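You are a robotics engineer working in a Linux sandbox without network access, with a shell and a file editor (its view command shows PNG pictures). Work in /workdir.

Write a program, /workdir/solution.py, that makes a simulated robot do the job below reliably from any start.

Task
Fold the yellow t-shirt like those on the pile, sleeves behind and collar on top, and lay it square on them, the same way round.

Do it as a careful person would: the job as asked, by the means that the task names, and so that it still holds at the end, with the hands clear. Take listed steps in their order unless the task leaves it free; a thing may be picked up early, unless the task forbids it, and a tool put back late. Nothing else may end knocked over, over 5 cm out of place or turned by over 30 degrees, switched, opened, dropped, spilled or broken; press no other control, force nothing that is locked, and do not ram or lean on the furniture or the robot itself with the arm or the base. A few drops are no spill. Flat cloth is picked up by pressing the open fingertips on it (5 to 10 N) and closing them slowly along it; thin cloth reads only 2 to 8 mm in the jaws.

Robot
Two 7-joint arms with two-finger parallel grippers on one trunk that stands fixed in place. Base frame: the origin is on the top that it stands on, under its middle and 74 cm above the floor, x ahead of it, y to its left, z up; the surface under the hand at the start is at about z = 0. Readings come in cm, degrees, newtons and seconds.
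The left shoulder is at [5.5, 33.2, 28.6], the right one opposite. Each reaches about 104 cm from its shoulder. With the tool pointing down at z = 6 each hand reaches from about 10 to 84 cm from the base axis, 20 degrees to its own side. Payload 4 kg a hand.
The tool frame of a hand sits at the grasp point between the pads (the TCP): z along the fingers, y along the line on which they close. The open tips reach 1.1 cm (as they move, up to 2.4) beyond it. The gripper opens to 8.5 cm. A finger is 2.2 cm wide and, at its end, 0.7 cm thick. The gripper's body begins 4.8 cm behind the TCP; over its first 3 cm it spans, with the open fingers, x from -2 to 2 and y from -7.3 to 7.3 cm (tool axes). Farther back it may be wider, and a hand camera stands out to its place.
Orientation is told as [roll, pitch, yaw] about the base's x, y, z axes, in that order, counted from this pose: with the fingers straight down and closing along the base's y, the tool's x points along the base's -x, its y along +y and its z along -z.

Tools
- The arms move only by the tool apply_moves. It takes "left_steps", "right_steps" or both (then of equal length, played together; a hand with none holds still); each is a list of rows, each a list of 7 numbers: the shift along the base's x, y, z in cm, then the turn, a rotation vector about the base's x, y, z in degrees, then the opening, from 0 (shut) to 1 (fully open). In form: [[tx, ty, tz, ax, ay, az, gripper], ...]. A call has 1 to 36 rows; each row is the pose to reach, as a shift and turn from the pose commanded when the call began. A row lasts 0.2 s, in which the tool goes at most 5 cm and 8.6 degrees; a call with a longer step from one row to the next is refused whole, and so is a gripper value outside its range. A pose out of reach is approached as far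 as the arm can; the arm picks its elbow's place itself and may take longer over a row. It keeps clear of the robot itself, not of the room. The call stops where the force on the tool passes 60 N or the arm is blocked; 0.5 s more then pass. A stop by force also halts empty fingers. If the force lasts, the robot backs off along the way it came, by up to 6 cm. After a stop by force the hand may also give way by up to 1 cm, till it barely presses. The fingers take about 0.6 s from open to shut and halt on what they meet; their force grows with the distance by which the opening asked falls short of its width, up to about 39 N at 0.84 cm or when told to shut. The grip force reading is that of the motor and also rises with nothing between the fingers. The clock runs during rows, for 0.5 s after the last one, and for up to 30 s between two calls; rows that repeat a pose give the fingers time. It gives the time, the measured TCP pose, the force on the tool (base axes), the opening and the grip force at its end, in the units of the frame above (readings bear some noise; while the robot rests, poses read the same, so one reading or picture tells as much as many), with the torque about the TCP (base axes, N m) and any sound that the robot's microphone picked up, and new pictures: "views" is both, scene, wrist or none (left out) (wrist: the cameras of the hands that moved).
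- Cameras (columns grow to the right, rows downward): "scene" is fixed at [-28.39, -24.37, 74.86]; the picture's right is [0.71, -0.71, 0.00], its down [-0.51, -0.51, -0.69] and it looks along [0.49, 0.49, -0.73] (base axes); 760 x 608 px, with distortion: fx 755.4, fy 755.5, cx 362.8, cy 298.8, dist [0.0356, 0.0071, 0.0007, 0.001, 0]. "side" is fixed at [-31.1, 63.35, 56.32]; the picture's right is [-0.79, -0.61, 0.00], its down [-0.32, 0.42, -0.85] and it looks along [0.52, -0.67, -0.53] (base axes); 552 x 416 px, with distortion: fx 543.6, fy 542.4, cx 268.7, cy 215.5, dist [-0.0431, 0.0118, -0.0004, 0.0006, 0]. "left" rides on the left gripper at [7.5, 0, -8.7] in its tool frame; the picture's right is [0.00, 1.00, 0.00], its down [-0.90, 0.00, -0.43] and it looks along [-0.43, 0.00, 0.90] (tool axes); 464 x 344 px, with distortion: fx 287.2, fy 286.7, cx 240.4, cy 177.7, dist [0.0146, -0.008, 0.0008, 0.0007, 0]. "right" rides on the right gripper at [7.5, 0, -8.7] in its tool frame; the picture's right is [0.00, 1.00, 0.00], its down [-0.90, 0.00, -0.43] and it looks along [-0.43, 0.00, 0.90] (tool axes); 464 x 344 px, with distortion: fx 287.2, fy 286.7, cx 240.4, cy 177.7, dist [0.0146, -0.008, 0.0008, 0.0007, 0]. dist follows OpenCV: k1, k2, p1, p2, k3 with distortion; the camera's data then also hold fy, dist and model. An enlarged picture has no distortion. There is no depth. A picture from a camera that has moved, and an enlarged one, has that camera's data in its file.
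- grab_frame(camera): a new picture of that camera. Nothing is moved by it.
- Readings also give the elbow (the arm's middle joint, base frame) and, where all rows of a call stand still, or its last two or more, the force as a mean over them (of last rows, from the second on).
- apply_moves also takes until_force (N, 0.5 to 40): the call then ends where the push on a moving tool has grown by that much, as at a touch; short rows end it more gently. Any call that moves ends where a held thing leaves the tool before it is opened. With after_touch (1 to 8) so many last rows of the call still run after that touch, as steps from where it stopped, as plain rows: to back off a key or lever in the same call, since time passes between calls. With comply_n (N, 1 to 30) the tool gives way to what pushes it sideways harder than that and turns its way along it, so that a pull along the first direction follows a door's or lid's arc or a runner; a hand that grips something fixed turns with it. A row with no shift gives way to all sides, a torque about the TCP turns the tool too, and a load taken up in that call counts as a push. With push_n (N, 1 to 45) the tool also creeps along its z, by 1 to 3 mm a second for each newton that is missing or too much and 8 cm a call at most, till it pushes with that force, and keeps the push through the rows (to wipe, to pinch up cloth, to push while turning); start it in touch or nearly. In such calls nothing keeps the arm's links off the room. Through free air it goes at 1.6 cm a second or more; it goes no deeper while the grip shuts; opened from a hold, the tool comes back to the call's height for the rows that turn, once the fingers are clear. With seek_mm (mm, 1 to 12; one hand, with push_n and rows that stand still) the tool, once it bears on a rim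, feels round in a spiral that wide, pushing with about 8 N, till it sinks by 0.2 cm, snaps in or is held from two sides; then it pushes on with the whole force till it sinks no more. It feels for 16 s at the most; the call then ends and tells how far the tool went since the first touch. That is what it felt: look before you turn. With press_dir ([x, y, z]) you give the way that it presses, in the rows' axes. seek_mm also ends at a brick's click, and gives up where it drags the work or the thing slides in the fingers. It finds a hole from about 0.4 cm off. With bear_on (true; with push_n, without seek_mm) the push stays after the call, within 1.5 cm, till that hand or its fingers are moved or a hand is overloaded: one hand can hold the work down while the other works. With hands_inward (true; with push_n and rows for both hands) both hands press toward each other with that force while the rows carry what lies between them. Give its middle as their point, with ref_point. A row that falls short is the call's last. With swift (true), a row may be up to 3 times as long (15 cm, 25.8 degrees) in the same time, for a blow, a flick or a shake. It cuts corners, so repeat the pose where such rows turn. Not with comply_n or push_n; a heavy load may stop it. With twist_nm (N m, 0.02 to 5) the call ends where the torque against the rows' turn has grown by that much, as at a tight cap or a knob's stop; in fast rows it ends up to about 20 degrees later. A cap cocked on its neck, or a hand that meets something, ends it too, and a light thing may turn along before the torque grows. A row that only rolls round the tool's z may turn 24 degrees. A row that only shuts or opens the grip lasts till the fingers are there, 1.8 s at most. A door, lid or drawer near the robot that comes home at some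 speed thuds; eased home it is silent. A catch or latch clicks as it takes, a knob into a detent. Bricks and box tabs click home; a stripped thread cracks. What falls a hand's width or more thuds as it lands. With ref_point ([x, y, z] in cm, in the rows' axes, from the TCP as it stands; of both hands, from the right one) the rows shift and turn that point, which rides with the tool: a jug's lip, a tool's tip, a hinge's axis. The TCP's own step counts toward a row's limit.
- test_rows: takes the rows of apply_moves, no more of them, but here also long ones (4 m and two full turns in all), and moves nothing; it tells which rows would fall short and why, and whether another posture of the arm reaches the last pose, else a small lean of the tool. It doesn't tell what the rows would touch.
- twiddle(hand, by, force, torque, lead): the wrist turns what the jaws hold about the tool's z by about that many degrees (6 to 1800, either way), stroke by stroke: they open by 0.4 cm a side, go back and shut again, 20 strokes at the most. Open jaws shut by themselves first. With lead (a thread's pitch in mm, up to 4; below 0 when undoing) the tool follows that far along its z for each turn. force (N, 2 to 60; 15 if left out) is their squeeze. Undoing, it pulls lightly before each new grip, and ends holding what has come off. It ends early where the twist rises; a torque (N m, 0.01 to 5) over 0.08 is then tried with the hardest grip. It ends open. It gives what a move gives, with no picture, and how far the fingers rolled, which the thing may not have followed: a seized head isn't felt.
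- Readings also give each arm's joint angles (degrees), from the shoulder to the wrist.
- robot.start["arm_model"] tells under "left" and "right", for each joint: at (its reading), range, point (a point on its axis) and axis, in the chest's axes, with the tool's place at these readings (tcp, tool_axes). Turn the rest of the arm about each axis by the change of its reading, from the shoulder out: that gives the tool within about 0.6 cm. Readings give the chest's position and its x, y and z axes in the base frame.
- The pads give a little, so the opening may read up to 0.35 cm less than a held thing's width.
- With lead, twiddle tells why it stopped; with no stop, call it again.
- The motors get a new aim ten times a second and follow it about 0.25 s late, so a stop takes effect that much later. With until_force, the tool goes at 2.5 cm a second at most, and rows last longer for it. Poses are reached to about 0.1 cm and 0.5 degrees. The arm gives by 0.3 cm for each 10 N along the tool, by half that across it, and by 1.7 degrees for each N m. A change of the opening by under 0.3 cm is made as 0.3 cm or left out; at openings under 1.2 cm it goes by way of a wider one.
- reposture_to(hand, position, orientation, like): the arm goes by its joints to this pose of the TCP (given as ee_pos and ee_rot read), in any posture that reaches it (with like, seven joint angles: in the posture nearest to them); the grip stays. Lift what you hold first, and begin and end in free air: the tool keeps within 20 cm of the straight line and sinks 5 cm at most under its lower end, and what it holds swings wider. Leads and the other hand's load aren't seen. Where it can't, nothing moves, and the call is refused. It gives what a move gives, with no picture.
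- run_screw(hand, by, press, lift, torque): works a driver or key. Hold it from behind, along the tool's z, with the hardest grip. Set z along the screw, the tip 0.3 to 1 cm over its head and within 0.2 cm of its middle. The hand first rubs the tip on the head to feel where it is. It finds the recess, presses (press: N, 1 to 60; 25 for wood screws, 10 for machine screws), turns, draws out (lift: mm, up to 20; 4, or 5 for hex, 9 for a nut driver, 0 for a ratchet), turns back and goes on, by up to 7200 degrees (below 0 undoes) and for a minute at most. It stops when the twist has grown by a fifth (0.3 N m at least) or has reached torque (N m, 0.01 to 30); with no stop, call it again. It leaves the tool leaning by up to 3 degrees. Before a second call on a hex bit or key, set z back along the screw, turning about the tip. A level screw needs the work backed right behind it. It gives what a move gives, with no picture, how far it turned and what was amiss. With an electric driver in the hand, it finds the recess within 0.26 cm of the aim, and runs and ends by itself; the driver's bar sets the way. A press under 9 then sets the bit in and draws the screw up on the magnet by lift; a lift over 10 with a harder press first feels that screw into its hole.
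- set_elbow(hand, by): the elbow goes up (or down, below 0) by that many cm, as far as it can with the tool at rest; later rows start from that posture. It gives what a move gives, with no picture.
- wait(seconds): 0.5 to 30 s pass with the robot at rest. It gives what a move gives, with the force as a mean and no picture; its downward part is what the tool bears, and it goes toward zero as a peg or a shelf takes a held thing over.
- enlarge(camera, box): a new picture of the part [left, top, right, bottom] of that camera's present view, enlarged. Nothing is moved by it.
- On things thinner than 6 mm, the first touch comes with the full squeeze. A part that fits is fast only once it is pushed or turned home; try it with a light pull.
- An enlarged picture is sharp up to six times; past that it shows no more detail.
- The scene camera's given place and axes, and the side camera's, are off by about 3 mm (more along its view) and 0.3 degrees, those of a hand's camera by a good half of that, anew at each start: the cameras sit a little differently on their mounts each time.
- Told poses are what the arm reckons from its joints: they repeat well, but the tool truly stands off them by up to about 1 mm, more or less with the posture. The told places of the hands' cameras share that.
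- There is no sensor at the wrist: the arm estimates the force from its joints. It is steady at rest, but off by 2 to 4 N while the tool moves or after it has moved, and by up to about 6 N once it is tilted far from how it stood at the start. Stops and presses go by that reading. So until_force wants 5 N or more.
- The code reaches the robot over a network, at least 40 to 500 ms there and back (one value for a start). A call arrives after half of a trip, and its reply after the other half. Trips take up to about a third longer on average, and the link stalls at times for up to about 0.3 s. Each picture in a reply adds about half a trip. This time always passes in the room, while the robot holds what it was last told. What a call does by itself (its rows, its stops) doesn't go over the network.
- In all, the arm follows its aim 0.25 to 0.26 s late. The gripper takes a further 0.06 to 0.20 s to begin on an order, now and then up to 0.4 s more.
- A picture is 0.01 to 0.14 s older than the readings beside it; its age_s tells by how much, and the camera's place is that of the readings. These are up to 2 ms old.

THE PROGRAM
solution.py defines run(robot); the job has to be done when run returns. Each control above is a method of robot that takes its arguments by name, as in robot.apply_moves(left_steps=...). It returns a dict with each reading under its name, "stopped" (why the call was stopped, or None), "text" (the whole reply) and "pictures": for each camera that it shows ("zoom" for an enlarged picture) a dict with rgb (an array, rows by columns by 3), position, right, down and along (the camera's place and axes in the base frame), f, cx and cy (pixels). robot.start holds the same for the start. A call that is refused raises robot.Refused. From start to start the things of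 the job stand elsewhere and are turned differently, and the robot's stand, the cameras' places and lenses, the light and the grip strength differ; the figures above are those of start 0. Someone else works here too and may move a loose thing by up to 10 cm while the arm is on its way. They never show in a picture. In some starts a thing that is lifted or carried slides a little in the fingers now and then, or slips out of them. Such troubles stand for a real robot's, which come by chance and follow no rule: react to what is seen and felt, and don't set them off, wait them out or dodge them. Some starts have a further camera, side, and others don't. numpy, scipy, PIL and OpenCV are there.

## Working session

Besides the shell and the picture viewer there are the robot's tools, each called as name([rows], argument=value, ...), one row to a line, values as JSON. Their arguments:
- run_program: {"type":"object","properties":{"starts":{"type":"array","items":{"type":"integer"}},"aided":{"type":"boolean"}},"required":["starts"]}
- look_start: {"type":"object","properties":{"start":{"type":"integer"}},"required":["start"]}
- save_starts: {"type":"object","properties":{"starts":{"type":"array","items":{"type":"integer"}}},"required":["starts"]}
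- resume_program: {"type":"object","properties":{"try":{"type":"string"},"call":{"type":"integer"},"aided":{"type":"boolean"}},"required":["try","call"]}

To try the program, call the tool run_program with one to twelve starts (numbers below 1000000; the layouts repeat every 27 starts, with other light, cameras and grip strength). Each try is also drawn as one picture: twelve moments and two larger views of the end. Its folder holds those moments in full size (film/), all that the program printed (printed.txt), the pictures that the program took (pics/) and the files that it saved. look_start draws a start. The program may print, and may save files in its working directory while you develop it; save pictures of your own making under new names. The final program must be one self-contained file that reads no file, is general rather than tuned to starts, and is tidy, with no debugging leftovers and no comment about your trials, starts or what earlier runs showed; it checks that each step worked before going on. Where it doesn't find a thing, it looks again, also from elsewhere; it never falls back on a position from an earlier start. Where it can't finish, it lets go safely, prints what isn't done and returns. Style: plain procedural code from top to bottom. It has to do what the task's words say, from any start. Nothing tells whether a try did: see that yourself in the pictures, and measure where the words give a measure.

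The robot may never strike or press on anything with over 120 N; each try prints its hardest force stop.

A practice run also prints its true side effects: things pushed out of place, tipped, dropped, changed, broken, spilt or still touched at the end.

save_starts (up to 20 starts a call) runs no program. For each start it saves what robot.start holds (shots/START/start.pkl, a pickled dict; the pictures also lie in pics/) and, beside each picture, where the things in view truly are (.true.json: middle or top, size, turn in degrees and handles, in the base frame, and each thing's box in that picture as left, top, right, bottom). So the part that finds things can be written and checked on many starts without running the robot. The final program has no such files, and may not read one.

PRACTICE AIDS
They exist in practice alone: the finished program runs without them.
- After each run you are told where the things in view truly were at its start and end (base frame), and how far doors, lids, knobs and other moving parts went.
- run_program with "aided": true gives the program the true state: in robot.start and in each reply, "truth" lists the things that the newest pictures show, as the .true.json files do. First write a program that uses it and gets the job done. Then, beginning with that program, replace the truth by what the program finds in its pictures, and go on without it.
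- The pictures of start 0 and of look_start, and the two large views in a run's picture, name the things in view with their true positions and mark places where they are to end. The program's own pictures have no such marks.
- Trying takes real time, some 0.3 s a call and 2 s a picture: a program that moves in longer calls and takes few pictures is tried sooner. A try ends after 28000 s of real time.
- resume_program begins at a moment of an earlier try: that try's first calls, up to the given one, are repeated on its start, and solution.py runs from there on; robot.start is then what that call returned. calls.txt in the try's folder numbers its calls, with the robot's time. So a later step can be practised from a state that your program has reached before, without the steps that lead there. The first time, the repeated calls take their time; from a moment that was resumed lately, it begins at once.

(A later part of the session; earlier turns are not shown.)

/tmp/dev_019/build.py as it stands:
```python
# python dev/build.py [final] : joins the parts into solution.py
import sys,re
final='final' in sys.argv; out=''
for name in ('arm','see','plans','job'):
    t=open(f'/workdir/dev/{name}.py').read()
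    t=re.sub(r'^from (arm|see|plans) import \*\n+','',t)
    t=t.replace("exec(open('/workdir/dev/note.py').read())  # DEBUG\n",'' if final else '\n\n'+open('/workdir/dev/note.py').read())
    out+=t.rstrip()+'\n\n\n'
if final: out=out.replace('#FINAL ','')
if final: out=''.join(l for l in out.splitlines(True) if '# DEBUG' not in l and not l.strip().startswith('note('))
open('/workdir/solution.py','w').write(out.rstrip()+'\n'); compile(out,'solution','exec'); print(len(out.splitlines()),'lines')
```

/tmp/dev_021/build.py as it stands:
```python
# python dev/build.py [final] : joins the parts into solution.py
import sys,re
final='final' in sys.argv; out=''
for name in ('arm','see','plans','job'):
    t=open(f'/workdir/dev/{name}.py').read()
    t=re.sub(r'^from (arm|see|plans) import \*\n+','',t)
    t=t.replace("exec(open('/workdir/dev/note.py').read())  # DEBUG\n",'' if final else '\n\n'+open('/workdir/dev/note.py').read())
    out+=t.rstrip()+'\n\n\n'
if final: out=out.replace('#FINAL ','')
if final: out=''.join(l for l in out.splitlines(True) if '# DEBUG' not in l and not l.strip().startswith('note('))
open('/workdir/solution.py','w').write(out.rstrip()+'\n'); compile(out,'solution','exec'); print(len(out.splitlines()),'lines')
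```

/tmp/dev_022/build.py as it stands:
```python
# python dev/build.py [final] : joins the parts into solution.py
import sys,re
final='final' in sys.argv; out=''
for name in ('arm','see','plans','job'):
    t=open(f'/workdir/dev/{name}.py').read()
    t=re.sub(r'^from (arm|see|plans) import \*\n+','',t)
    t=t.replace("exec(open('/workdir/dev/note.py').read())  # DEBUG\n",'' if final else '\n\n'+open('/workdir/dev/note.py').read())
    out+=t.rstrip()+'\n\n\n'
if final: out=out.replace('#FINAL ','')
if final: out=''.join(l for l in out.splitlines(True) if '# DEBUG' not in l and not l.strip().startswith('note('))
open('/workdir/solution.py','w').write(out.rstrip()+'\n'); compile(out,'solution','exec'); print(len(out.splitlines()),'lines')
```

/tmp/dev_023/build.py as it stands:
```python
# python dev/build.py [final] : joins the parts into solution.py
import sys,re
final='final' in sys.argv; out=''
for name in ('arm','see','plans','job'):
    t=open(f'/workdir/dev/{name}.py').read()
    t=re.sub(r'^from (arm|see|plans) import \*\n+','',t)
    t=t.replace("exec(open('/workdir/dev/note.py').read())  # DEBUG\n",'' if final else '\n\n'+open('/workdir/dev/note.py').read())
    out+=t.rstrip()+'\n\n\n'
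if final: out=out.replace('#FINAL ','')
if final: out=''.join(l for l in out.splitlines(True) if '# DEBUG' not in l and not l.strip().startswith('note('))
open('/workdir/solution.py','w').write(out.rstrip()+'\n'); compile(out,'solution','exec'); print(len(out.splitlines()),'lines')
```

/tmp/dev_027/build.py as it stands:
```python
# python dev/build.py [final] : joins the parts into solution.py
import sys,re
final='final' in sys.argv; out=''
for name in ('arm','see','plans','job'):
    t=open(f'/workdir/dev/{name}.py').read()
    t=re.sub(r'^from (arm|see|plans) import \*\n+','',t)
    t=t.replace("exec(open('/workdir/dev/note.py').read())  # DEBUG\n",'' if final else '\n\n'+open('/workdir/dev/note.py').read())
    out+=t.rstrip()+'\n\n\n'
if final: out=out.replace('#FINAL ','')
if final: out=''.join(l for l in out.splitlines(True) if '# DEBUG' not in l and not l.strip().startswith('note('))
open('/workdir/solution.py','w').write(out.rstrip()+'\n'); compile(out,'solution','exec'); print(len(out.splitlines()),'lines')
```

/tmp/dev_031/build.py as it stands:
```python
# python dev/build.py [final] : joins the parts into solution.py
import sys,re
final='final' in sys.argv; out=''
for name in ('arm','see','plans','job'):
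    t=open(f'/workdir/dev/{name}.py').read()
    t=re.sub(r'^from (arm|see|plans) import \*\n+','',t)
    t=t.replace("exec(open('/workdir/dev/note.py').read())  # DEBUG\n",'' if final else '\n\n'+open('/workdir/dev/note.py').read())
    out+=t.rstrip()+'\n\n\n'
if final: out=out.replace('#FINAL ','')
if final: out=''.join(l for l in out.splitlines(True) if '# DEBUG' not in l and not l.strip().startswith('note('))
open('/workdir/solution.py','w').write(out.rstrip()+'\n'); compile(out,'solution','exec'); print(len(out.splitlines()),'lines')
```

```bash
cd /workdir; cat dev/see.py; sed -n 312,336p dev/arm.py; cat dev/note.py; cat /tmp/sum.sh
```

```text
from arm import *

# ---------------------------------------------------------------- finding the room and the pile

MAP = 90                               # half the side of the room's map, which has cells of 1 cm
CELL = 0.2                             # side of a cell in close views


def top_view(picture, centre, half, cell, height=0.0):
    """A picture as if seen from straight above: the cells' places, their colours and which of them it shows."""
    steps = np.arange(-half, half, cell)
    places = np.stack(np.meshgrid(steps, steps, indexing="ij"), -1) + centre
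    pixels = project(picture, at_height(places, height(places) if callable(height) else height))[0].astype(np.float32)
    smooth = cv2.GaussianBlur(picture["rgb"].astype(np.float32), (0, 0), max(0.7, 1.6 * cell))
    return places, cv2.remap(smooth, pixels, None, cv2.INTER_LINEAR) + 2, cv2.remap(picture["clear"], pixels, None, cv2.INTER_NEAREST) > 0


def blueness(colours):
    """About 0.5 for grey, less for warm colours and least for yellow."""
    return colours[..., 2] / (colours[..., 0] + colours[..., 1])


def disc(radius):
    return np.hypot(*np.ogrid[-int(radius):int(radius) + 1, -int(radius):int(radius) + 1]) <= radius


def largest_blob(mask):
    labels, count = ndimage.label(mask)
    return ndimage.binary_fill_holes(labels == np.bincount(labels.ravel())[1:].argmax() + 1) if count else mask


def grey_cells(places, colours, shown):
    """The cells that have the colour of the table round the robot's foot."""
    near = shown & (np.linalg.norm(places, axis=-1) < 35)
    if near.sum() < 100:
        return np.zeros_like(shown)
    light, blue = colours.sum(-1), blueness(colours)
    return shown & (blue > 0.82 * np.percentile(blue[near], 85)) & (light > 0.35 * np.percentile(light[near], 70))


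def find_wall(pictures, lead):
    """Normal and distance of the wall, from the dark line where the table meets it; None if no line leads the others enough."""
    normals = toward(np.arange(0, 360, 1.5))
    votes = np.zeros((len(normals), 2 * MAP))
    for picture in pictures:
        places, colours, shown = top_view(picture, (0, 0), MAP, 0.5)
        dip = cv2.morphologyEx(np.log(colours.sum(-1)), cv2.MORPH_BLACKHAT, disc(7).astype(np.uint8))
        line = ndimage.binary_erosion(grey_cells(places, colours, shown), disc(5)) & (dip > 0.05)
        for row, distances in zip(votes, normals @ places[line].T):
            row += np.histogram(distances, 2 * MAP, (0, MAP), weights=np.minimum(dip[line], 0.25))[0]
    votes = ndimage.uniform_filter1d(votes, 3)
    votes[:, :50] = 0
    way, distance = np.unravel_index(votes.argmax(), votes.shape)
    now['dbg'] = (votes.max(), votes[normals @ normals[way] < 0.98].max())  # DEBUG
    return (normals[way], distance / 2) if votes.max() > lead * votes[normals @ normals[way] < 0.98].max() else None


def map_table(pictures):
    """Note how far each cell lies inside the free table top; gives maps of how yellow and how light things on it are, and the largest blind spot."""
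    table, yellow, light, views = np.zeros((4, 2 * MAP, 2 * MAP))
    for picture in pictures:
        places, colours, shown = top_view(picture, (0, 0), MAP, 1.0)
        normals, distances = room["walls"]
        before = (places @ normals.T < distances).all(-1)
        grey, cloth = grey_cells(places, colours, shown) & before, shown & (blueness(colours) < 0.27)
        level = np.log(colours.sum(-1))
        floor = ndimage.minimum_filter(np.where(ndimage.binary_erosion(grey, disc(2)), ndimage.median_filter(level, 7), 99), 27)
        light += np.where(grey, np.clip(level - ndimage.maximum_filter(np.where(grey, floor, 0), 27), 0, 0.35), 0)
        table += grey
        yellow += cloth * (0.35 - blueness(colours))
        views += shown
    views_or_one = np.maximum(views, 1)
    yellow, light = ndimage.gaussian_filter(yellow / views_or_one, 4), ndimage.gaussian_filter(light / views_or_one, 5)
    apart, nearest = ndimage.distance_transform_edt(views == 0, return_indices=True)
    top = (table > 0.7 * views)[tuple(nearest)] & (apart < 12) & before
    top = largest_blob(ndimage.binary_opening(top, disc(2)))
    top = largest_blob(ndimage.binary_closing(top | (yellow > 0.4 * yellow.max()), disc(5))) & before
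    free = ndimage.distance_transform_edt(top) - ndimage.distance_transform_edt(~top)
    for *middle, _, radius in room["posts"][room["posts"][:, 2] < 5]:
        free = np.minimum(free, np.linalg.norm(places - middle, axis=-1) - radius + 0.5)
    room["free"] = free
    return yellow * (free > 0), light * (free > 4), places[largest_blob(before & (apart > 2) & (np.linalg.norm(places, axis=-1) < 55))]


def free_around(points):
    """How far points of the table lie from its edges and from the robot's feet."""
    return ndimage.map_coordinates(room["free"], np.moveaxis(np.asarray(points) + MAP, -1, 0), order=1, cval=-MAP)


def peak_of(chart):
    return np.array(np.unravel_index(chart.argmax(), chart.shape)) - float(MAP)


def pile_outline(picture, centre, height):
    """Middle, collar direction and size of the light top of the pile, or None if it doesn't show whole."""
    places, colours, shown = top_view(picture, centre, 28, CELL, height)
    level = np.log(np.minimum(colours.sum(-1), 3.6 * colours[..., 2])).astype(np.float32)        # yellow counts as dark
    seamless = cv2.morphologyEx(level, cv2.MORPH_CLOSE, disc(4).astype(np.uint8))
    near = shown & (np.linalg.norm(places - centre, axis=-1) < 13)
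    if near.sum() * CELL ** 2 < 300:
        return None
    white = np.percentile(seamless[near], 80)
    core = largest_blob(ndimage.binary_opening(shown & (seamless > white - 0.12), disc(8)))
    if not 150 < core.sum() * CELL ** 2 < 600:
        return None
    middle, ways, outs = places[core].mean(0), toward(np.arange(360)), np.arange(5, 14, 0.1)
    for _ in range(2):                 # the sides are four lines, square to each other, at which the brightness falls
        lines = middle + outs[:, None, None, None] * ways + np.arange(-6, 6.1, 0.5)[:, None, None] * across(ways)
        bright, seen = (ndimage.map_coordinates(chart, np.moveaxis(lines - places[0, 0], -1, 0) / CELL, order=1).mean(1)
                        for chart in (np.maximum(seamless, white - 0.45), shown.astype(float)))
        fall = -ndimage.gaussian_filter1d(bright, 2, axis=0, order=1) * (seen > 0.8)
        sides = ndimage.uniform_filter1d(fall.max(0).reshape(4, 90).sum(0), 3, mode="wrap").argmax() + np.arange(0, 360, 90)
        reach = outs[fall.argmax(0)[sides]]
        middle = middle + reach @ ways[sides] / 2
    inside = np.abs((places - middle) @ ways[sides].T).max(-1) < reach.mean() - 1
    seams = inside & (seamless - level > np.percentile((seamless - level)[inside], 97))
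    collar = ways[sides] @ (np.median(places[seams], axis=0) - middle)
    way, size = ways[sides[collar.argmax()]], np.roll(reach[:2] + reach[2:], collar.argmax())
    now['dbg'] = (inside, seams, fall.max(0)[np.roll(sides, -collar.argmax())], collar.max())  # DEBUG
    if collar.max() < 3 or fall.max(0)[sides].min() < 0.004:
        return None
    return {"middle": middle + 0.35 * way, "way": way, "size": size + (1.6, 1.1)}        # rounded edges and the collar's tips lie beyond the lines


# ---------------------------------------------------------------- finding the shirt

def bare_around(points):
    """How far the bare table reaches round these places."""
    return np.minimum(free_around(points), off_pile(points))


def ground(points, margin=0.0):
    """Height of what cloth at these places lies on."""
    return (off_pile(points) < margin) * room["pile"]["top"]


def grey_in(picture):
    """The blueness that grey things have in a picture."""
    colours = picture["rgb"][picture["clear"] > 0] + 2.0
    blue = blueness(colours[colours.sum(-1) > 0.7 * np.percentile(colours.sum(-1), 80)])
    return np.clip(np.median(blue[blue > 0.85 * np.percentile(blue, 90)]), 0.45, 0.65)


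def yellow_cells(pictures, centre, half, height):
    """Places, which of them show the shirt's colour, and which show at all; the first picture of a place counts."""
    blue, margin = np.nan, 12 * (off_pile(centre) < -3)
    for picture in pictures:
        places, colours, shown = top_view(picture, centre, half, CELL, lambda places: ground(places, margin) + height)
        blue = np.where(shown & np.isnan(blue), blueness(colours) / grey_in(picture), blue)
    sure = (blue < 0.44) & (free_around(places) > -6)
    return places, (blue < 0.59) & ndimage.binary_dilation(sure, disc(3)), ~np.isnan(blue)


def shirt_in(pictures, centre, height):
    """The shirt's area, outline and print as points, and the parts of its outline that may be hidden; None if it doesn't show."""
    places, cloth, shown = yellow_cells(pictures, centre, 44, height)
    blob = largest_blob(ndimage.binary_opening(ndimage.binary_closing(cloth, disc(2)), disc(2)))
    if blob.sum() * CELL ** 2 < 60:
        return None
    contour = max(cv2.findContours(blob.astype(np.uint8), cv2.RETR_EXTERNAL, cv2.CHAIN_APPROX_NONE)[0], key=len)[:, 0]
    return {"area": places[blob], "outline": evenly(places[contour[:, 1], contour[:, 0]]), "height": height,
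            "print": places[blob & ~cloth & shown],
            "hidden": places[ndimage.binary_dilation(blob, disc(1)) & ~blob & ~shown & (free_around(places) > 1.5)]}


def evenly(outline):
    """A closed outline, smoothed, anticlockwise and with four points to the cm."""
    outline = ndimage.gaussian_filter1d(outline, 1.5, axis=0, mode="wrap")
    if (across(outline) * np.roll(outline, -1, 0)).sum() < 0:
        outline = outline[::-1]
    closed = np.r_[outline, outline[:1]]
    along = np.r_[0, np.linalg.norm(np.diff(closed, axis=0), axis=1).cumsum()]
    return np.stack([np.interp(np.arange(0, along[-1], 0.25), along, closed[:, i]) for i in (0, 1)], 1)


def has_moved(shirt, picture, centre):
    """Whether a close picture shows the shirt elsewhere than it was."""
    places, cloth, shown = yellow_cells([picture], centre, 9, shirt["height"])
    light = top_view(picture, centre, 9, CELL, lambda places: ground(places) + shirt["height"])[1].sum(-1)
    inside = np.zeros(cloth.shape, np.uint8)
    cv2.fillPoly(inside, [((shirt["outline"] - places[0, 0]) / CELL)[:, ::-1].round().astype(np.int32)], 1)
    gained = cloth & ~ndimage.binary_dilation(inside, disc(12))
    lost = shown & ~cloth & ndimage.binary_erosion(inside, disc(9), border_value=1) & (light > 0.7 * np.median(light))
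    note('moved?', [], gained.sum() * CELL ** 2, lost.sum() * CELL ** 2, shown.sum() * CELL ** 2)
    return (gained.sum() + lost.sum()) * CELL ** 2 > 12 + len(shirt["print"]) * CELL ** 2


def farthest(points, origin):
    return points[np.linalg.norm(points - origin, axis=1).argmax()]


def sleeves_in_heap(shirt):
    """Pinches and closing directions for the sleeves of a crumpled shirt, the one that goes left first; None if no cuff shows."""
    outline, area = shirt["outline"], shirt["area"]
    best = (-NEVER, None)
    for count in range(29, 36):        # a cuff shows as a straight edge, 7 to 9 cm long, between two square corners
        ends = np.roll(outline, -count, 0)
        inward = across(unit(ends - outline))
        bulge = np.ptp([((np.roll(outline, -k, 0) - outline) * inward).sum(1) for k in range(2, count - 1)], axis=0)
        squareness = np.minimum((unit(np.roll(outline, 5, 0) - outline) * inward).sum(1), (unit(np.roll(ends, -5, 0) - ends) * inward).sum(1))
        score = squareness - 1.5 * bulge
        i = score.argmax()
        best = max(best, (score[i], np.array([outline[i], ends[i]]), inward[i]), key=lambda found: found[0])
    score, cuff, inward = best
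    now['cuff'] = round(score, 2)  # DEBUG
    if score < 0.35:
        return None
    middle = cuff.mean(0)
    core = area[cKDTree(outline).query(area)[0] > 2.0]        # leaves out narrow tips, such as the collar's
    lobe = farthest(core, middle)
    collar = farthest(outline[np.linalg.norm(outline - lobe, axis=1) > 5], middle)
    leftward = across(unit(lobe - middle))
    collar_side = np.sign((collar - lobe) @ leftward)
    corner = cuff[(collar_side * cuff @ leftward).argmax()]
    pinches = [lobe + 1.4 * unit(lobe - middle), corner + 0.5 * unit(middle - corner)]
    closings = [heading(leftward), heading(inward)]
    return np.array(pinches)[::int(collar_side)], np.array(closings)[::int(collar_side)]


def spot(frame, along, aside):
    """A place on the table, from a frame: the middle of the hem and the way to the collar."""
    origin, way = frame
    return origin + np.asarray(along, float)[..., None] * way + np.asarray(aside, float)[..., None] * across(way)


def within(frame, points):
    """Places as their distances along and aside in a frame."""
    origin, way = frame
    return (points - origin) @ way, (points - origin) @ across(way)


def extents(values, keys, rows):
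    """The highest and the lowest of the values whose keys lie near each of the rows."""
    near = [values[np.abs(keys - row) < max(0.6, np.abs(keys - row).min() + 0.3)] for row in np.atleast_1d(rows)]
    return np.array([(part.max(), part.min()) for part in near])


def ends_at(shirt, frame, asides):
    """Where the shirt ends toward the collar and toward the hem, at these distances aside."""
    return extents(*within(frame, shirt["area"]), asides)


def edges_at(shirt, frame, alongs):
    """Where the shirt ends to the left and to the right, at these distances along."""
    return extents(*within(frame, shirt["area"])[::-1], alongs)


def frame_of(shirt):
    """The frame that the shirt's straight edges give, with about the expected way."""
    chords, angle = np.roll(shirt["outline"], -20, 0) - shirt["outline"], heading(shirt["way"])
    for width in (25, 15, 10, 10):
        off = (heading(chords) - angle + 45) % 90 - 45
        angle += np.average(off, weights=np.exp(-(off / width) ** 2))
    frame = (shirt["area"].mean(0), toward(angle))
    foot = np.median(ends_at(shirt, frame, np.arange(-5, 6))[:, 1])
    return spot(frame, foot, np.median(edges_at(shirt, frame, foot + np.arange(3, 14)), axis=0).mean()), frame[1]


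def neck_of(shirt, frame):
    """The middle between the two tips of the collar, or None if they don't show."""
    hull = shirt["outline"][np.sort(cv2.convexHull(shirt["outline"].astype(np.float32), returnPoints=False)[:, 0])]
    middles, widths = (hull + np.roll(hull, 1, 0)) / 2, np.linalg.norm(hull - np.roll(hull, 1, 0), axis=1)
    along, aside = within(frame, middles)
    fits = (along > 28) & (np.abs(aside) < 4.5) & (widths > 6.5) & (widths < 13)
    return middles[fits][along[fits].argmax()] if fits.any() else None
    if spare_between(ends[:1], ends[1:])[0] > min(least.min(), 4) - 0.5:
        return [goal]
    _, _, tcp, tool = forward(hand, ends)
    shifts = np.array([at_height(far * toward(way), rise) for way in range(0, 360, 45) for far, rise in ((8, 0), (10, 10), (22, 6))])
    aside, miss = inverse(hand, np.repeat(ends[:, None], len(shifts), 1), tcp[:, None] + shifts, tool[:, None], 6)
    plain = now[hand]["model"]["plain"]
    nodes = np.r_[aside[strain(hand, aside, miss) < 4 + strain(hand, ends, 0)[:, None]], plain[np.abs(plain[:, 0] - ends[:, 0].mean()) < np.ptp(ends[:, 0]) / 2 + 70]]
    nodes = np.r_[ends, nodes[spare(nodes) > min(least.min(), 1.5)]]
    lengths = np.linalg.norm((nodes[:, None] - nodes) * SWEEP, axis=-1)
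    is_plain = np.isin(nodes[:, 0], plain[:, 0])
    linked = lengths.argsort(1).argsort(1) < 7
    linked |= (lengths + NEVER * ~is_plain).argsort(1).argsort(1) < np.where(np.arange(len(nodes)) < 2, 40, 5)[:, None]
    linked[0, 1] = True
    firsts, seconds = np.nonzero(np.triu(linked | linked.T, 1))
    spares = np.full(lengths.shape, -NEVER)
    spares[firsts, seconds] = spares[seconds, firsts] = spare_between(nodes[firsts], nodes[seconds])
    tolls = np.where(spares > min(least.min() - 0.5, 1), (lengths + 3) * (1 + np.maximum(5 - spares, 0) ** 2 / 4), 0)
    effort, before = sparse.csgraph.dijkstra(tolls, False, 1, return_predecessors=True)
    if np.isinf(effort[0]):
        return None
    route = [0]
    while route[-1] != 1:
        route.append(before[route[-1]])
    stops = []
    while len(route) > 1:              # cut the corners where that brings the arm no nearer to anything
import time, os, traceback
def note(tag, hands=(), *more):
    r = now['reply']; now.setdefault('t0', time.time())
    with open('log.txt', 'a') as f:
        print(f"[{time.time()-now['t0']:.0f}s t={r['t']}]", tag, *more, 'STOP '+str(r['stopped'])[:120] if r['stopped'] and hands else '', file=f)
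        if tag != 'hop':
            for h in hands: print('    ', h, r[h+'_ee_pos'], r[h+'_ee_rot'], 'F', r[h+'_contact_force'], 'open', r[h+'_opening'], np.round(r[h+'_joint angles']).astype(int).tolist(), file=f)
        if hands and 'short' in r['text']: print('     SHORT', [l for l in r['text'].split('\n') if 'short' in l], file=f)
        for t in r.get('truth', []) or []:
            if 'yellow' in t['name']:
                if t != now.get('Y') and tag != 'hop': print('     own', t['own_corners'], 'neck', t['neck'], 'open', t['lies_open'], 'top', t['top_z'], file=f)
                now['Y'] = t
            if 'white' in t['name']: now['Wh'] = (t['centre'], t['yaw'] + 90)
def keep(tag, shirt, **more):
    import pickle
    now['kept'] = now.get('kept', 0) + 1
    pickle.dump((tag, shirt, room, now.get('Y'), more), open(f"state{now['kept']:02d}.pkl", 'wb'))
def variant(*options):
    try: return options[int(os.getcwd().split('start')[-1].split('_')[0]) // 27 % len(options)]
    except ValueError: return options[0]
def cached_frame(choose):
    import pickle
    f = f"/workdir/frames/fr{int(os.getcwd().split('start')[-1].split('_')[0]) % 27}.pkl"
    return pickle.load(open(f, 'rb')) if os.path.exists(f) else choose()
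def filmed(legs, speed):
    count = len(next(iter(legs.values()))); ks = sorted({0, 2, count // 2 - 3, count - 5, count - 3, count - 2, count - 1, count})
    for a, b in zip(ks, ks[1:]):
        if follow({h: leg[a:b] for h, leg in legs.items()}, speed) < b - a: return a
        mid = np.mean([now['reply'][h + '_ee_pos'] for h in legs], axis=0) - (0, 0, 9)
        row = []
        for c in ('scene', 'side'):
            if c not in now['robot'].start['pictures']: continue
            p = now['robot'].start['pictures'][c]; uv, d = project(p, mid); r = p['f'] * 22 / d; H, W = p['rgb'].shape[:2]
            u, v = np.clip(uv[0], r, W - r), np.clip(uv[1], r, H - r)
            row.append(cv2.resize(now['robot'].enlarge(camera=c, box=[int(u - r + 1), int(v - r + 1), int(u + r - 1), int(v + r - 1)])['pictures']['zoom']['rgb'], (280, 280)))
        now.setdefault('frames', []).append(np.vstack(row))
    cv2.imwrite('flight.png', np.hstack(now['frames'][-7:])[..., ::-1])
    return count
for d in /workdir/runs/$1_start*; do s=${d##*start}; echo -n "# $s L$((s%27)) "; grep -E 'RESULT|TROUBLE|CRASH|=== (spread|pull)|flat size|place|stack' $d/log.txt | sed 's/\[[0-9]*s t=[0-9.]*\]//; s/=== //' | tr '\n' '|' | tr -s ' ' | cut -c1-600; echo; done | grep -v '^$'
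```

```bash
cd /workdir; python dev/build.py; ls frames
```

```text
1581 lines
reach681.pkl
reach682.pkl
reach693.pkl
reach707.pkl
reach712.pkl
reach714.pkl
reach717.pkl
reach718.pkl
reach721.pkl
reach724.pkl
reach725.pkl
reach727.pkl
reach740.pkl
reach741.pkl
reach743.pkl
reach748.pkl
reach753.pkl
```

run_program(starts=[756,757,759,764,772,780,758,760,768,778,777,770], aided=true)

```text
start 756: the program ran to its end; ended at 627 s after 256 calls; force stops 0; side effects: none; picture: runs/033_start756/film.png
truly, at the start (base frame, cm): yellow t-shirt middle [-14.4, 10.9, 2.3], its own corners (two of the hem, then the upper outer ends) [[-19.4, 3.3, 0.2], [-10.3, 4.0, 1.5], [-4.3, 8.4, 1.1], [-23.9, 15.8, 0.1]], the middle of its top edge [-4.3, 16.0, 1.4], 24% lying open; folded white t-shirt middle [24.2, -2.7, 3.0], turned -53.0 degrees; folded teal t-shirt middle [24.3, -2.1, 1.0], turned -55.0 degrees
truly, at the end (base frame, cm): yellow t-shirt middle [23.7, -3.2, 5.4], its own corners (two of the hem, then the upper outer ends) [[22.7, 9.1, 3.1], [29.5, -3.8, 4.9], [26.9, -0.3, 4.5], [28.4, -0.5, 5.9]], the middle of its top edge [31.7, 4.1, 4.2], 31% lying open; folded white t-shirt middle [24.2, -2.7, 3.0], turned -53.0 degrees; folded teal t-shirt middle [24.3, -2.1, 1.0], turned -55.0 degrees

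start 757: the program ran to its end; ended at 643 s after 258 calls; force stops 0; side effects: none; picture: runs/033_start757/film.png
truly, at the start (base frame, cm): yellow t-shirt middle [-18.1, 10.8, 2.3], its own corners (two of the hem, then the upper outer ends) [[-22.9, 3.1, 0.2], [-13.8, 4.0, 1.5], [-7.9, 8.7, 1.1], [-27.8, 15.4, 0.1]], the middle of its top edge [-8.2, 16.2, 1.4], 24% lying open; folded white t-shirt middle [22.4, -3.3, 3.0], turned -63.0 degrees; folded teal t-shirt middle [22.4, -2.9, 1.0], turned -66.0 degrees
truly, at the end (base frame, cm): yellow t-shirt middle [22.8, -3.3, 5.7], its own corners (two of the hem, then the upper outer ends) [[26.0, 8.2, 3.9], [26.9, -4.6, 4.5], [24.3, -0.8, 4.6], [27.4, -1.5, 4.4]], the middle of its top edge [32.0, 1.0, 2.8], 28% lying open; folded white t-shirt middle [22.4, -3.3, 3.0], turned -63.0 degrees; folded teal t-shirt middle [22.4, -2.9, 1.0], turned -66.0 degrees

start 759: the program ran to its end; ended at 671 s after 227 calls; force stops 0; side effects: none; picture: runs/033_start759/film.png
truly, at the start (base frame, cm): yellow t-shirt middle [-14.7, 13.8, 2.3], its own corners (two of the hem, then the upper outer ends) [[-20.4, 6.7, 0.2], [-11.2, 6.5, 1.5], [-4.8, 10.4, 1.1], [-23.7, 19.6, 0.1]], the middle of its top edge [-4.2, 17.9, 1.4], 24% lying open; folded white t-shirt middle [22.4, -3.6, 3.0], turned -65.0 degrees; folded teal t-shirt middle [22.4, -3.2, 1.0], turned -68.0 degrees
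truly, at the end (base frame, cm): yellow t-shirt middle [-24.6, 23.4, 0.9], its own corners (two of the hem, then the upper outer ends) [[-27.9, 4.7, 1.7], [-29.3, 6.2, 2.7], [-29.8, 37.2, 1.8], [-17.9, 27.7, 2.9]], the middle of its top edge [-19.7, 38.9, 0.2], 51% lying open
truly, parts that move: door turns from 0 (shut) to 100 (open) degrees: 0 at the start, 0 to 0 on the way, 0 at the end
Not done: a side isn't folded in

start 764: the program ran to its end; ended at 1045 s after 432 calls; force stops 0; side effects: none; picture: runs/033_start764/film.png
truly, at the start (base frame, cm): yellow t-shirt middle [-10.2, 11.3, 2.3], its own corners (two of the hem, then the upper outer ends) [[-16.1, 4.4, 0.2], [-7.0, 4.0, 1.5], [-0.5, 7.7, 1.1], [-19.2, 17.3, 0.1]], the middle of its top edge [0.3, 15.2, 1.4], 24% lying open; folded white t-shirt middle [28.2, -8.2, 3.0], turned -41.0 degrees; folded teal t-shirt middle [28.1, -7.3, 1.0], turned -43.0 degrees
truly, at the end (base frame, cm): yellow t-shirt middle [30.1, -5.5, 3.7], its own corners (two of the hem, then the upper outer ends) [[23.1, -18.8, 3.0], [19.9, -18.7, 0.3], [34.2, 5.7, 4.2], [45.1, -1.2, 0.1]], the middle of its top edge [29.2, 6.7, 0.1], 45% lying open; folded white t-shirt middle [29.9, -8.7, 3.0], turned -56.0 degrees; folded teal t-shirt middle [29.2, -7.9, 1.0], turned -53.0 degrees
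Not done: the folded shirt isn't square on the pile

start 772: the program ran to its end; ended at 748 s after 250 calls; force stops 0; side effects: none; picture: runs/033_start772/film.png
truly, at the start (base frame, cm): yellow t-shirt middle [-17.2, 12.2, 2.3], its own corners (two of the hem, then the upper outer ends) [[-22.3, 4.6, 0.2], [-13.1, 5.2, 1.5], [-7.1, 9.7, 1.1], [-26.7, 17.1, 0.1]], the middle of its top edge [-7.1, 17.2, 1.4], 24% lying open; folded white t-shirt middle [25.9, -2.5, 3.0], turned -36.0 degrees; folded teal t-shirt middle [25.5, -1.6, 1.0], turned -39.0 degrees
truly, at the end (base frame, cm): yellow t-shirt middle [25.6, -2.8, 5.7], its own corners (two of the hem, then the upper outer ends) [[26.2, 7.1, 4.6], [31.0, -0.9, 4.5], [26.4, 2.2, 4.9], [32.2, -0.6, 5.8]], the middle of its top edge [31.2, 6.4, 3.8], 29% lying open; folded white t-shirt middle [25.9, -2.6, 3.0], turned -36.0 degrees; folded teal t-shirt middle [25.5, -1.6, 1.0], turned -39.0 degrees
truly, parts that move: door turns from 0 (shut) to 100 (open) degrees: 0 at the start, 0 to 0 on the way, 0 at the end

start 780: the program ran to its end; ended at 681 s after 253 calls; force stops 0; side effects: none; picture: runs/033_start780/film.png
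truly, at the start (base frame, cm): yellow t-shirt middle [-18.5, 13.4, 2.3], its own corners (two of the hem, then the upper outer ends) [[-23.4, 5.7, 0.2], [-14.3, 6.5, 1.5], [-8.3, 11.2, 1.1], [-28.2, 18.0, 0.1]], the middle of its top edge [-8.6, 18.7, 1.4], 24% lying open; folded white t-shirt middle [23.2, -0.1, 3.0], turned -55.0 degrees; folded teal t-shirt middle [23.2, 0.5, 1.0], turned -58.0 degrees
truly, at the end (base frame, cm): yellow t-shirt middle [23.9, -0.1, 5.7], its own corners (two of the hem, then the upper outer ends) [[27.7, 9.8, 4.3], [28.7, 1.6, 4.2], [31.4, -1.5, 4.9], [27.9, 1.2, 6.9]], the middle of its top edge [32.1, 4.8, 3.9], 27% lying open; folded white t-shirt middle [23.2, -0.1, 3.0], turned -55.0 degrees; folded teal t-shirt middle [23.2, 0.5, 1.0], turned -58.0 degrees

start 758: the program ran to its end; ended at 614 s after 220 calls; force stops 0; side effects: none; picture: runs/033_start758/film.png
truly, at the start (base frame, cm): yellow t-shirt middle [12.6, -12.8, 2.3], its own corners (two of the hem, then the upper outer ends) [[6.7, -19.7, 0.2], [15.9, -20.2, 1.5], [22.4, -16.4, 1.1], [3.7, -6.8, 0.1]], the middle of its top edge [23.1, -8.9, 1.4], 24% lying open; folded white t-shirt middle [41.9, -21.6, 3.0], turned -34.0 degrees; folded teal t-shirt middle [41.5, -20.6, 1.0], turned -37.0 degrees
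truly, at the end (base frame, cm): yellow t-shirt middle [43.2, -22.4, 5.5], its own corners (two of the hem, then the upper outer ends) [[40.2, -11.3, 4.1], [51.4, -22.6, 4.2], [46.3, -19.9, 4.5], [47.6, -18.2, 5.0]], the middle of its top edge [48.4, -13.8, 3.9], 31% lying open; folded white t-shirt middle [41.9, -21.6, 3.0], turned -34.0 degrees; folded teal t-shirt middle [41.5, -20.6, 1.0], turned -37.0 degrees

start 760: the program ran to its end; ended at 710 s after 240 calls; force stops 0; side effects: none; picture: runs/033_start760/film.png
truly, at the start (base frame, cm): yellow t-shirt middle [10.9, -12.7, 2.3], its own corners (two of the hem, then the upper outer ends) [[5.4, -20.0, 0.2], [14.5, -19.9, 1.5], [20.8, -15.8, 1.1], [1.7, -7.2, 0.1]], the middle of its top edge [21.2, -8.3, 1.4], 24% lying open; folded white t-shirt middle [43.1, -23.8, 3.0], turned -11.0 degrees; folded teal t-shirt middle [42.8, -23.5, 1.0], turned -13.0 degrees
truly, at the end (base frame, cm): yellow t-shirt middle [42.9, -24.5, 5.6], its own corners (two of the hem, then the upper outer ends) [[37.7, -17.3, 4.5], [47.3, -19.5, 4.4], [46.7, -23.8, 5.8], [48.6, -21.1, 7.1]], the middle of its top edge [45.0, -13.7, 4.0], 29% lying open; folded white t-shirt middle [43.1, -23.8, 3.0], turned -11.0 degrees; folded teal t-shirt middle [42.8, -23.5, 1.0], turned -13.0 degrees

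start 768: the program ran to its end; ended at 806 s after 280 calls; force stops 0; side effects: none; picture: runs/033_start768/film.png
truly, at the start (base frame, cm): yellow t-shirt middle [12.7, -13.3, 2.3], its own corners (two of the hem, then the upper outer ends) [[7.2, -20.6, 0.2], [16.3, -20.5, 1.5], [22.6, -16.4, 1.1], [3.4, -7.9, 0.1]], the middle of its top edge [23.0, -8.9, 1.4], 24% lying open; folded white t-shirt middle [36.6, -18.2, 3.0], turned -77.0 degrees; folded teal t-shirt middle [36.4, -17.8, 1.0], turned -80.0 degrees
truly, at the end (base frame, cm): yellow t-shirt middle [35.7, -17.9, 5.3], its own corners (two of the hem, then the upper outer ends) [[41.3, -11.1, 4.4], [43.4, -23.5, 5.2], [40.9, -18.1, 5.4], [42.8, -10.2, 4.9]], the middle of its top edge [45.8, -17.4, 4.4], 34% lying open; folded white t-shirt middle [36.3, -18.4, 3.0], turned -78.0 degrees; folded teal t-shirt middle [36.1, -17.8, 1.0], turned -79.0 degrees
Not done: the folded shirt isn't square on the pile

start 778: the program ran to its end; ended at 659 s after 247 calls; force stops 0; side effects: none; picture: runs/033_start778/film.png
truly, at the start (base frame, cm): yellow t-shirt middle [13.5, -12.7, 2.3], its own corners (two of the hem, then the upper outer ends) [[22.0, -9.5, 0.2], [14.2, -4.6, 1.5], [6.7, -4.8, 1.1], [18.4, -22.2, 0.1]], the middle of its top edge [2.4, -10.9, 1.4], 24% lying open
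truly, at the end (base frame, cm): yellow t-shirt middle [-8.3, 23.2, 5.9], its own corners (two of the hem, then the upper outer ends) [[-13.1, 19.8, 4.7], [-15.8, 27.5, 4.2], [-11.4, 24.8, 5.9], [-11.3, 18.8, 5.6]], the middle of its top edge [-18.8, 25.5, 4.2], 25% lying open; folded white t-shirt middle [-11.2, 23.0, 3.0], turned 88.0 degrees; folded teal t-shirt middle [-11.8, 22.5, 1.0], turned 86.0 degrees

start 777: the program ran to its end; ended at 715 s after 254 calls; force stops 0; side effects: none; picture: runs/033_start777/film.png
truly, at the start (base frame, cm): yellow t-shirt middle [-13.1, 13.0, 2.3], its own corners (two of the hem, then the upper outer ends) [[-18.8, 5.9, 0.2], [-9.6, 5.7, 1.5], [-3.3, 9.6, 1.1], [-22.2, 18.7, 0.1]], the middle of its top edge [-2.7, 17.1, 1.4], 24% lying open; folded white t-shirt middle [22.0, -4.0, 3.0], turned -68.0 degrees; folded teal t-shirt middle [22.0, -3.6, 1.0], turned -70.0 degrees
truly, at the end (base frame, cm): yellow t-shirt middle [21.8, -4.0, 5.5], its own corners (two of the hem, then the upper outer ends) [[27.3, 5.7, 3.7], [27.9, -8.3, 5.2], [26.5, 0.2, 4.6], [26.9, -5.3, 6.5]], the middle of its top edge [30.2, 1.9, 4.2], 30% lying open; folded white t-shirt middle [22.0, -4.0, 3.0], turned -68.0 degrees; folded teal t-shirt middle [22.0, -3.6, 1.0], turned -70.0 degrees

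start 770: the program ran to its end; ended at 573 s after 217 calls; force stops 0; side effects: none; picture: runs/033_start770/film.png
truly, at the start (base frame, cm): yellow t-shirt middle [-11.8, 12.6, 2.3], its own corners (two of the hem, then the upper outer ends) [[-17.7, 5.7, 0.2], [-8.5, 5.2, 1.5], [-2.0, 9.0, 1.1], [-20.7, 18.6, 0.1]], the middle of its top edge [-1.2, 16.4, 1.4], 24% lying open; folded white t-shirt middle [24.1, -3.2, 3.0], turned -33.0 degrees; folded teal t-shirt middle [23.7, -2.3, 1.0], turned -36.0 degrees
truly, at the end (base frame, cm): yellow t-shirt middle [24.2, -3.1, 5.8], its own corners (two of the hem, then the upper outer ends) [[24.1, 7.1, 5.4], [29.0, -1.3, 4.2], [24.6, 2.4, 6.0], [29.9, -1.9, 6.7]], the middle of its top edge [28.4, 6.3, 3.9], 27% lying open; folded white t-shirt middle [24.1, -3.2, 3.0], turned -33.0 degrees; folded teal t-shirt middle [23.7, -2.2, 1.0], turned -36.0 degrees
```

```bash
cd /workdir; bash /tmp/sum.sh 033; export OMP_NUM_THREADS=1 OPENBLAS_NUM_THREADS=1; python dev/states.py 033 '-1:' 36 330 4
```

```text
# 756 L0  place [-27. 25.] 53 6.0 [9, 8, 9, 10, 6] | spread [6.8 1.2] 7 | flat size [37.6 42.3] [-1. 1.4] | stack [19. 17.4] | RESULT [ 0.1 -0. 0.9 0.2] 3 [20.5 19.7] out 0.8 |
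# 757 L1  place [-25. 21.] 53 6.0 [9, 9, 8, 4, 13] | spread [ 6. -1.9] 0 | flat size [36.8 42.1] [0. 1.6] | stack [18.7 15.6] | RESULT [ 0.6 -0.5 -0.5 0.6] -3 [19.5 18.6] out 0.8 |
# 758 L2  place [25. -3.] 53 9.5 [18, 9, 16, 23, 14] | spread [ 7.5 -2.1] 2 | flat size [37.2 41.9] [0.1 0.7] | stack [18.5 17.6] | RESULT [-0.1 -0.5 -0.6 2.2] 0 [19.6 20.4] out 0.9 |
# 759 L3  place [-29. 23.] 53 6.0 [8, 7, 12, 10, 5] | spread [ 5.5 -0.3] 0 | pull 3.0 | flat size [37.3 31.6] [-0.5 0.5] | TROUBLE a side isn't folded in |
# 760 L4  place [25. -3.] 60 6.0 [11, 12, 10, 14, 6] | spread [7. 1.8] 3 | flat size [37.3 43. ] [-0.3 0.4] | stack [18.7 17.5] | RESULT [ 0.2 0.2 -0.1 -0.7] 1 [20.4 17.7] out 0.5 |
# 764 L8  place [-25. 21.] 53 6.0 [9, 9, 8, 4, 13] | spread [ 6.2 -1.8] 2 | pull 2.7 | flat size [37.8 33.2] [-0.4 1.1] | stack [18.7 16.6] | RESULT [ 7.1 -0.4 -0.1 -0.5] 2 [26.9 18. ] out 2.0 | RESULT [6. 1. 4. 0.7] -1 [26.8 23.8] out 3.2 | RESULT [5.6 2.1 0.4 1.1] 1 [28. 20.3] out 0.9 | TROUBLE the folded shirt isn't square on the pile |
# 768 L12  place [-17. 33.] 38 6.0 [52, 13, 26, 27, 33] | spread [ 4.5 -0.7] 0 | flat size [34.4 38.8] [1.9 5.8] | stack [18.2 18.4] | RESULT [-1.6 0.8 -0.6 2.2] 3 [19.1 20.2] out 1.5 | RESULT [-0.2 -2.6 3.2 0.3] 1 [17.7 22.1] out 1.1 | RESULT [-0.5 -0.3 2.3 1.4] 0 [19.6 22.3] out 0.8 | TROUBLE the folded shirt isn't square on the pile |
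# 770 L14  place [-27. 25.] 53 6.0 [10, 9, 9, 10, 7] | spread [6.2 0.2] -2 | flat size [37. 42.4] [0.2 1.2] | stack [19. 17.3] | RESULT [ 0.2 -0.9 -0.4 -1.1] 0 [19.4 17.1] out 0.3 |
# 772 L16  place [-29. 23.] 53 6.0 [8, 7, 12, 10, 5] | spread [5. 0.2] -3 | flat size [37.2 42.7] [-0.3 1.1] | stack [18.7 17. ] | RESULT [ 0.6 -0.3 -0.5 0.1] 0 [20.6 18.3] out 0.5 |
# 777 L21  place [-29. 23.] 53 6.0 [8, 8, 12, 10, 5] | spread [7.9 0.8] 10 | flat size [37. 42.3] [-0.6 1.7] | stack [19.1 17.9] | RESULT [ 0. -0.4 0.5 -0.3] 0 [19.9 18.7] out 0.4 |
# 778 L22  place [-13. -27.] -22 6.0 [61, 30, 46, 13, 62] | spread [5.1 0.6] 0 | flat size [31.5 41.6] [4.2 5.3] | stack [18.2 15.8] | RESULT [-1.2 1.5 -0.7 -0.6] -6 [21. 15.9] out 0.8 |
# 780 L24  place [-25. 21.] 53 6.0 [9, 9, 8, 4, 13] | spread [ 6.5 -0.2] 1 | pull 2.3 | flat size [36.9 36.3] [-0.2 1.4] | stack [18.3 15.8] | RESULT [ 0.2 -1.4 -1.1 -0.7] -2 [18.8 16.5] out 0.5 |
```

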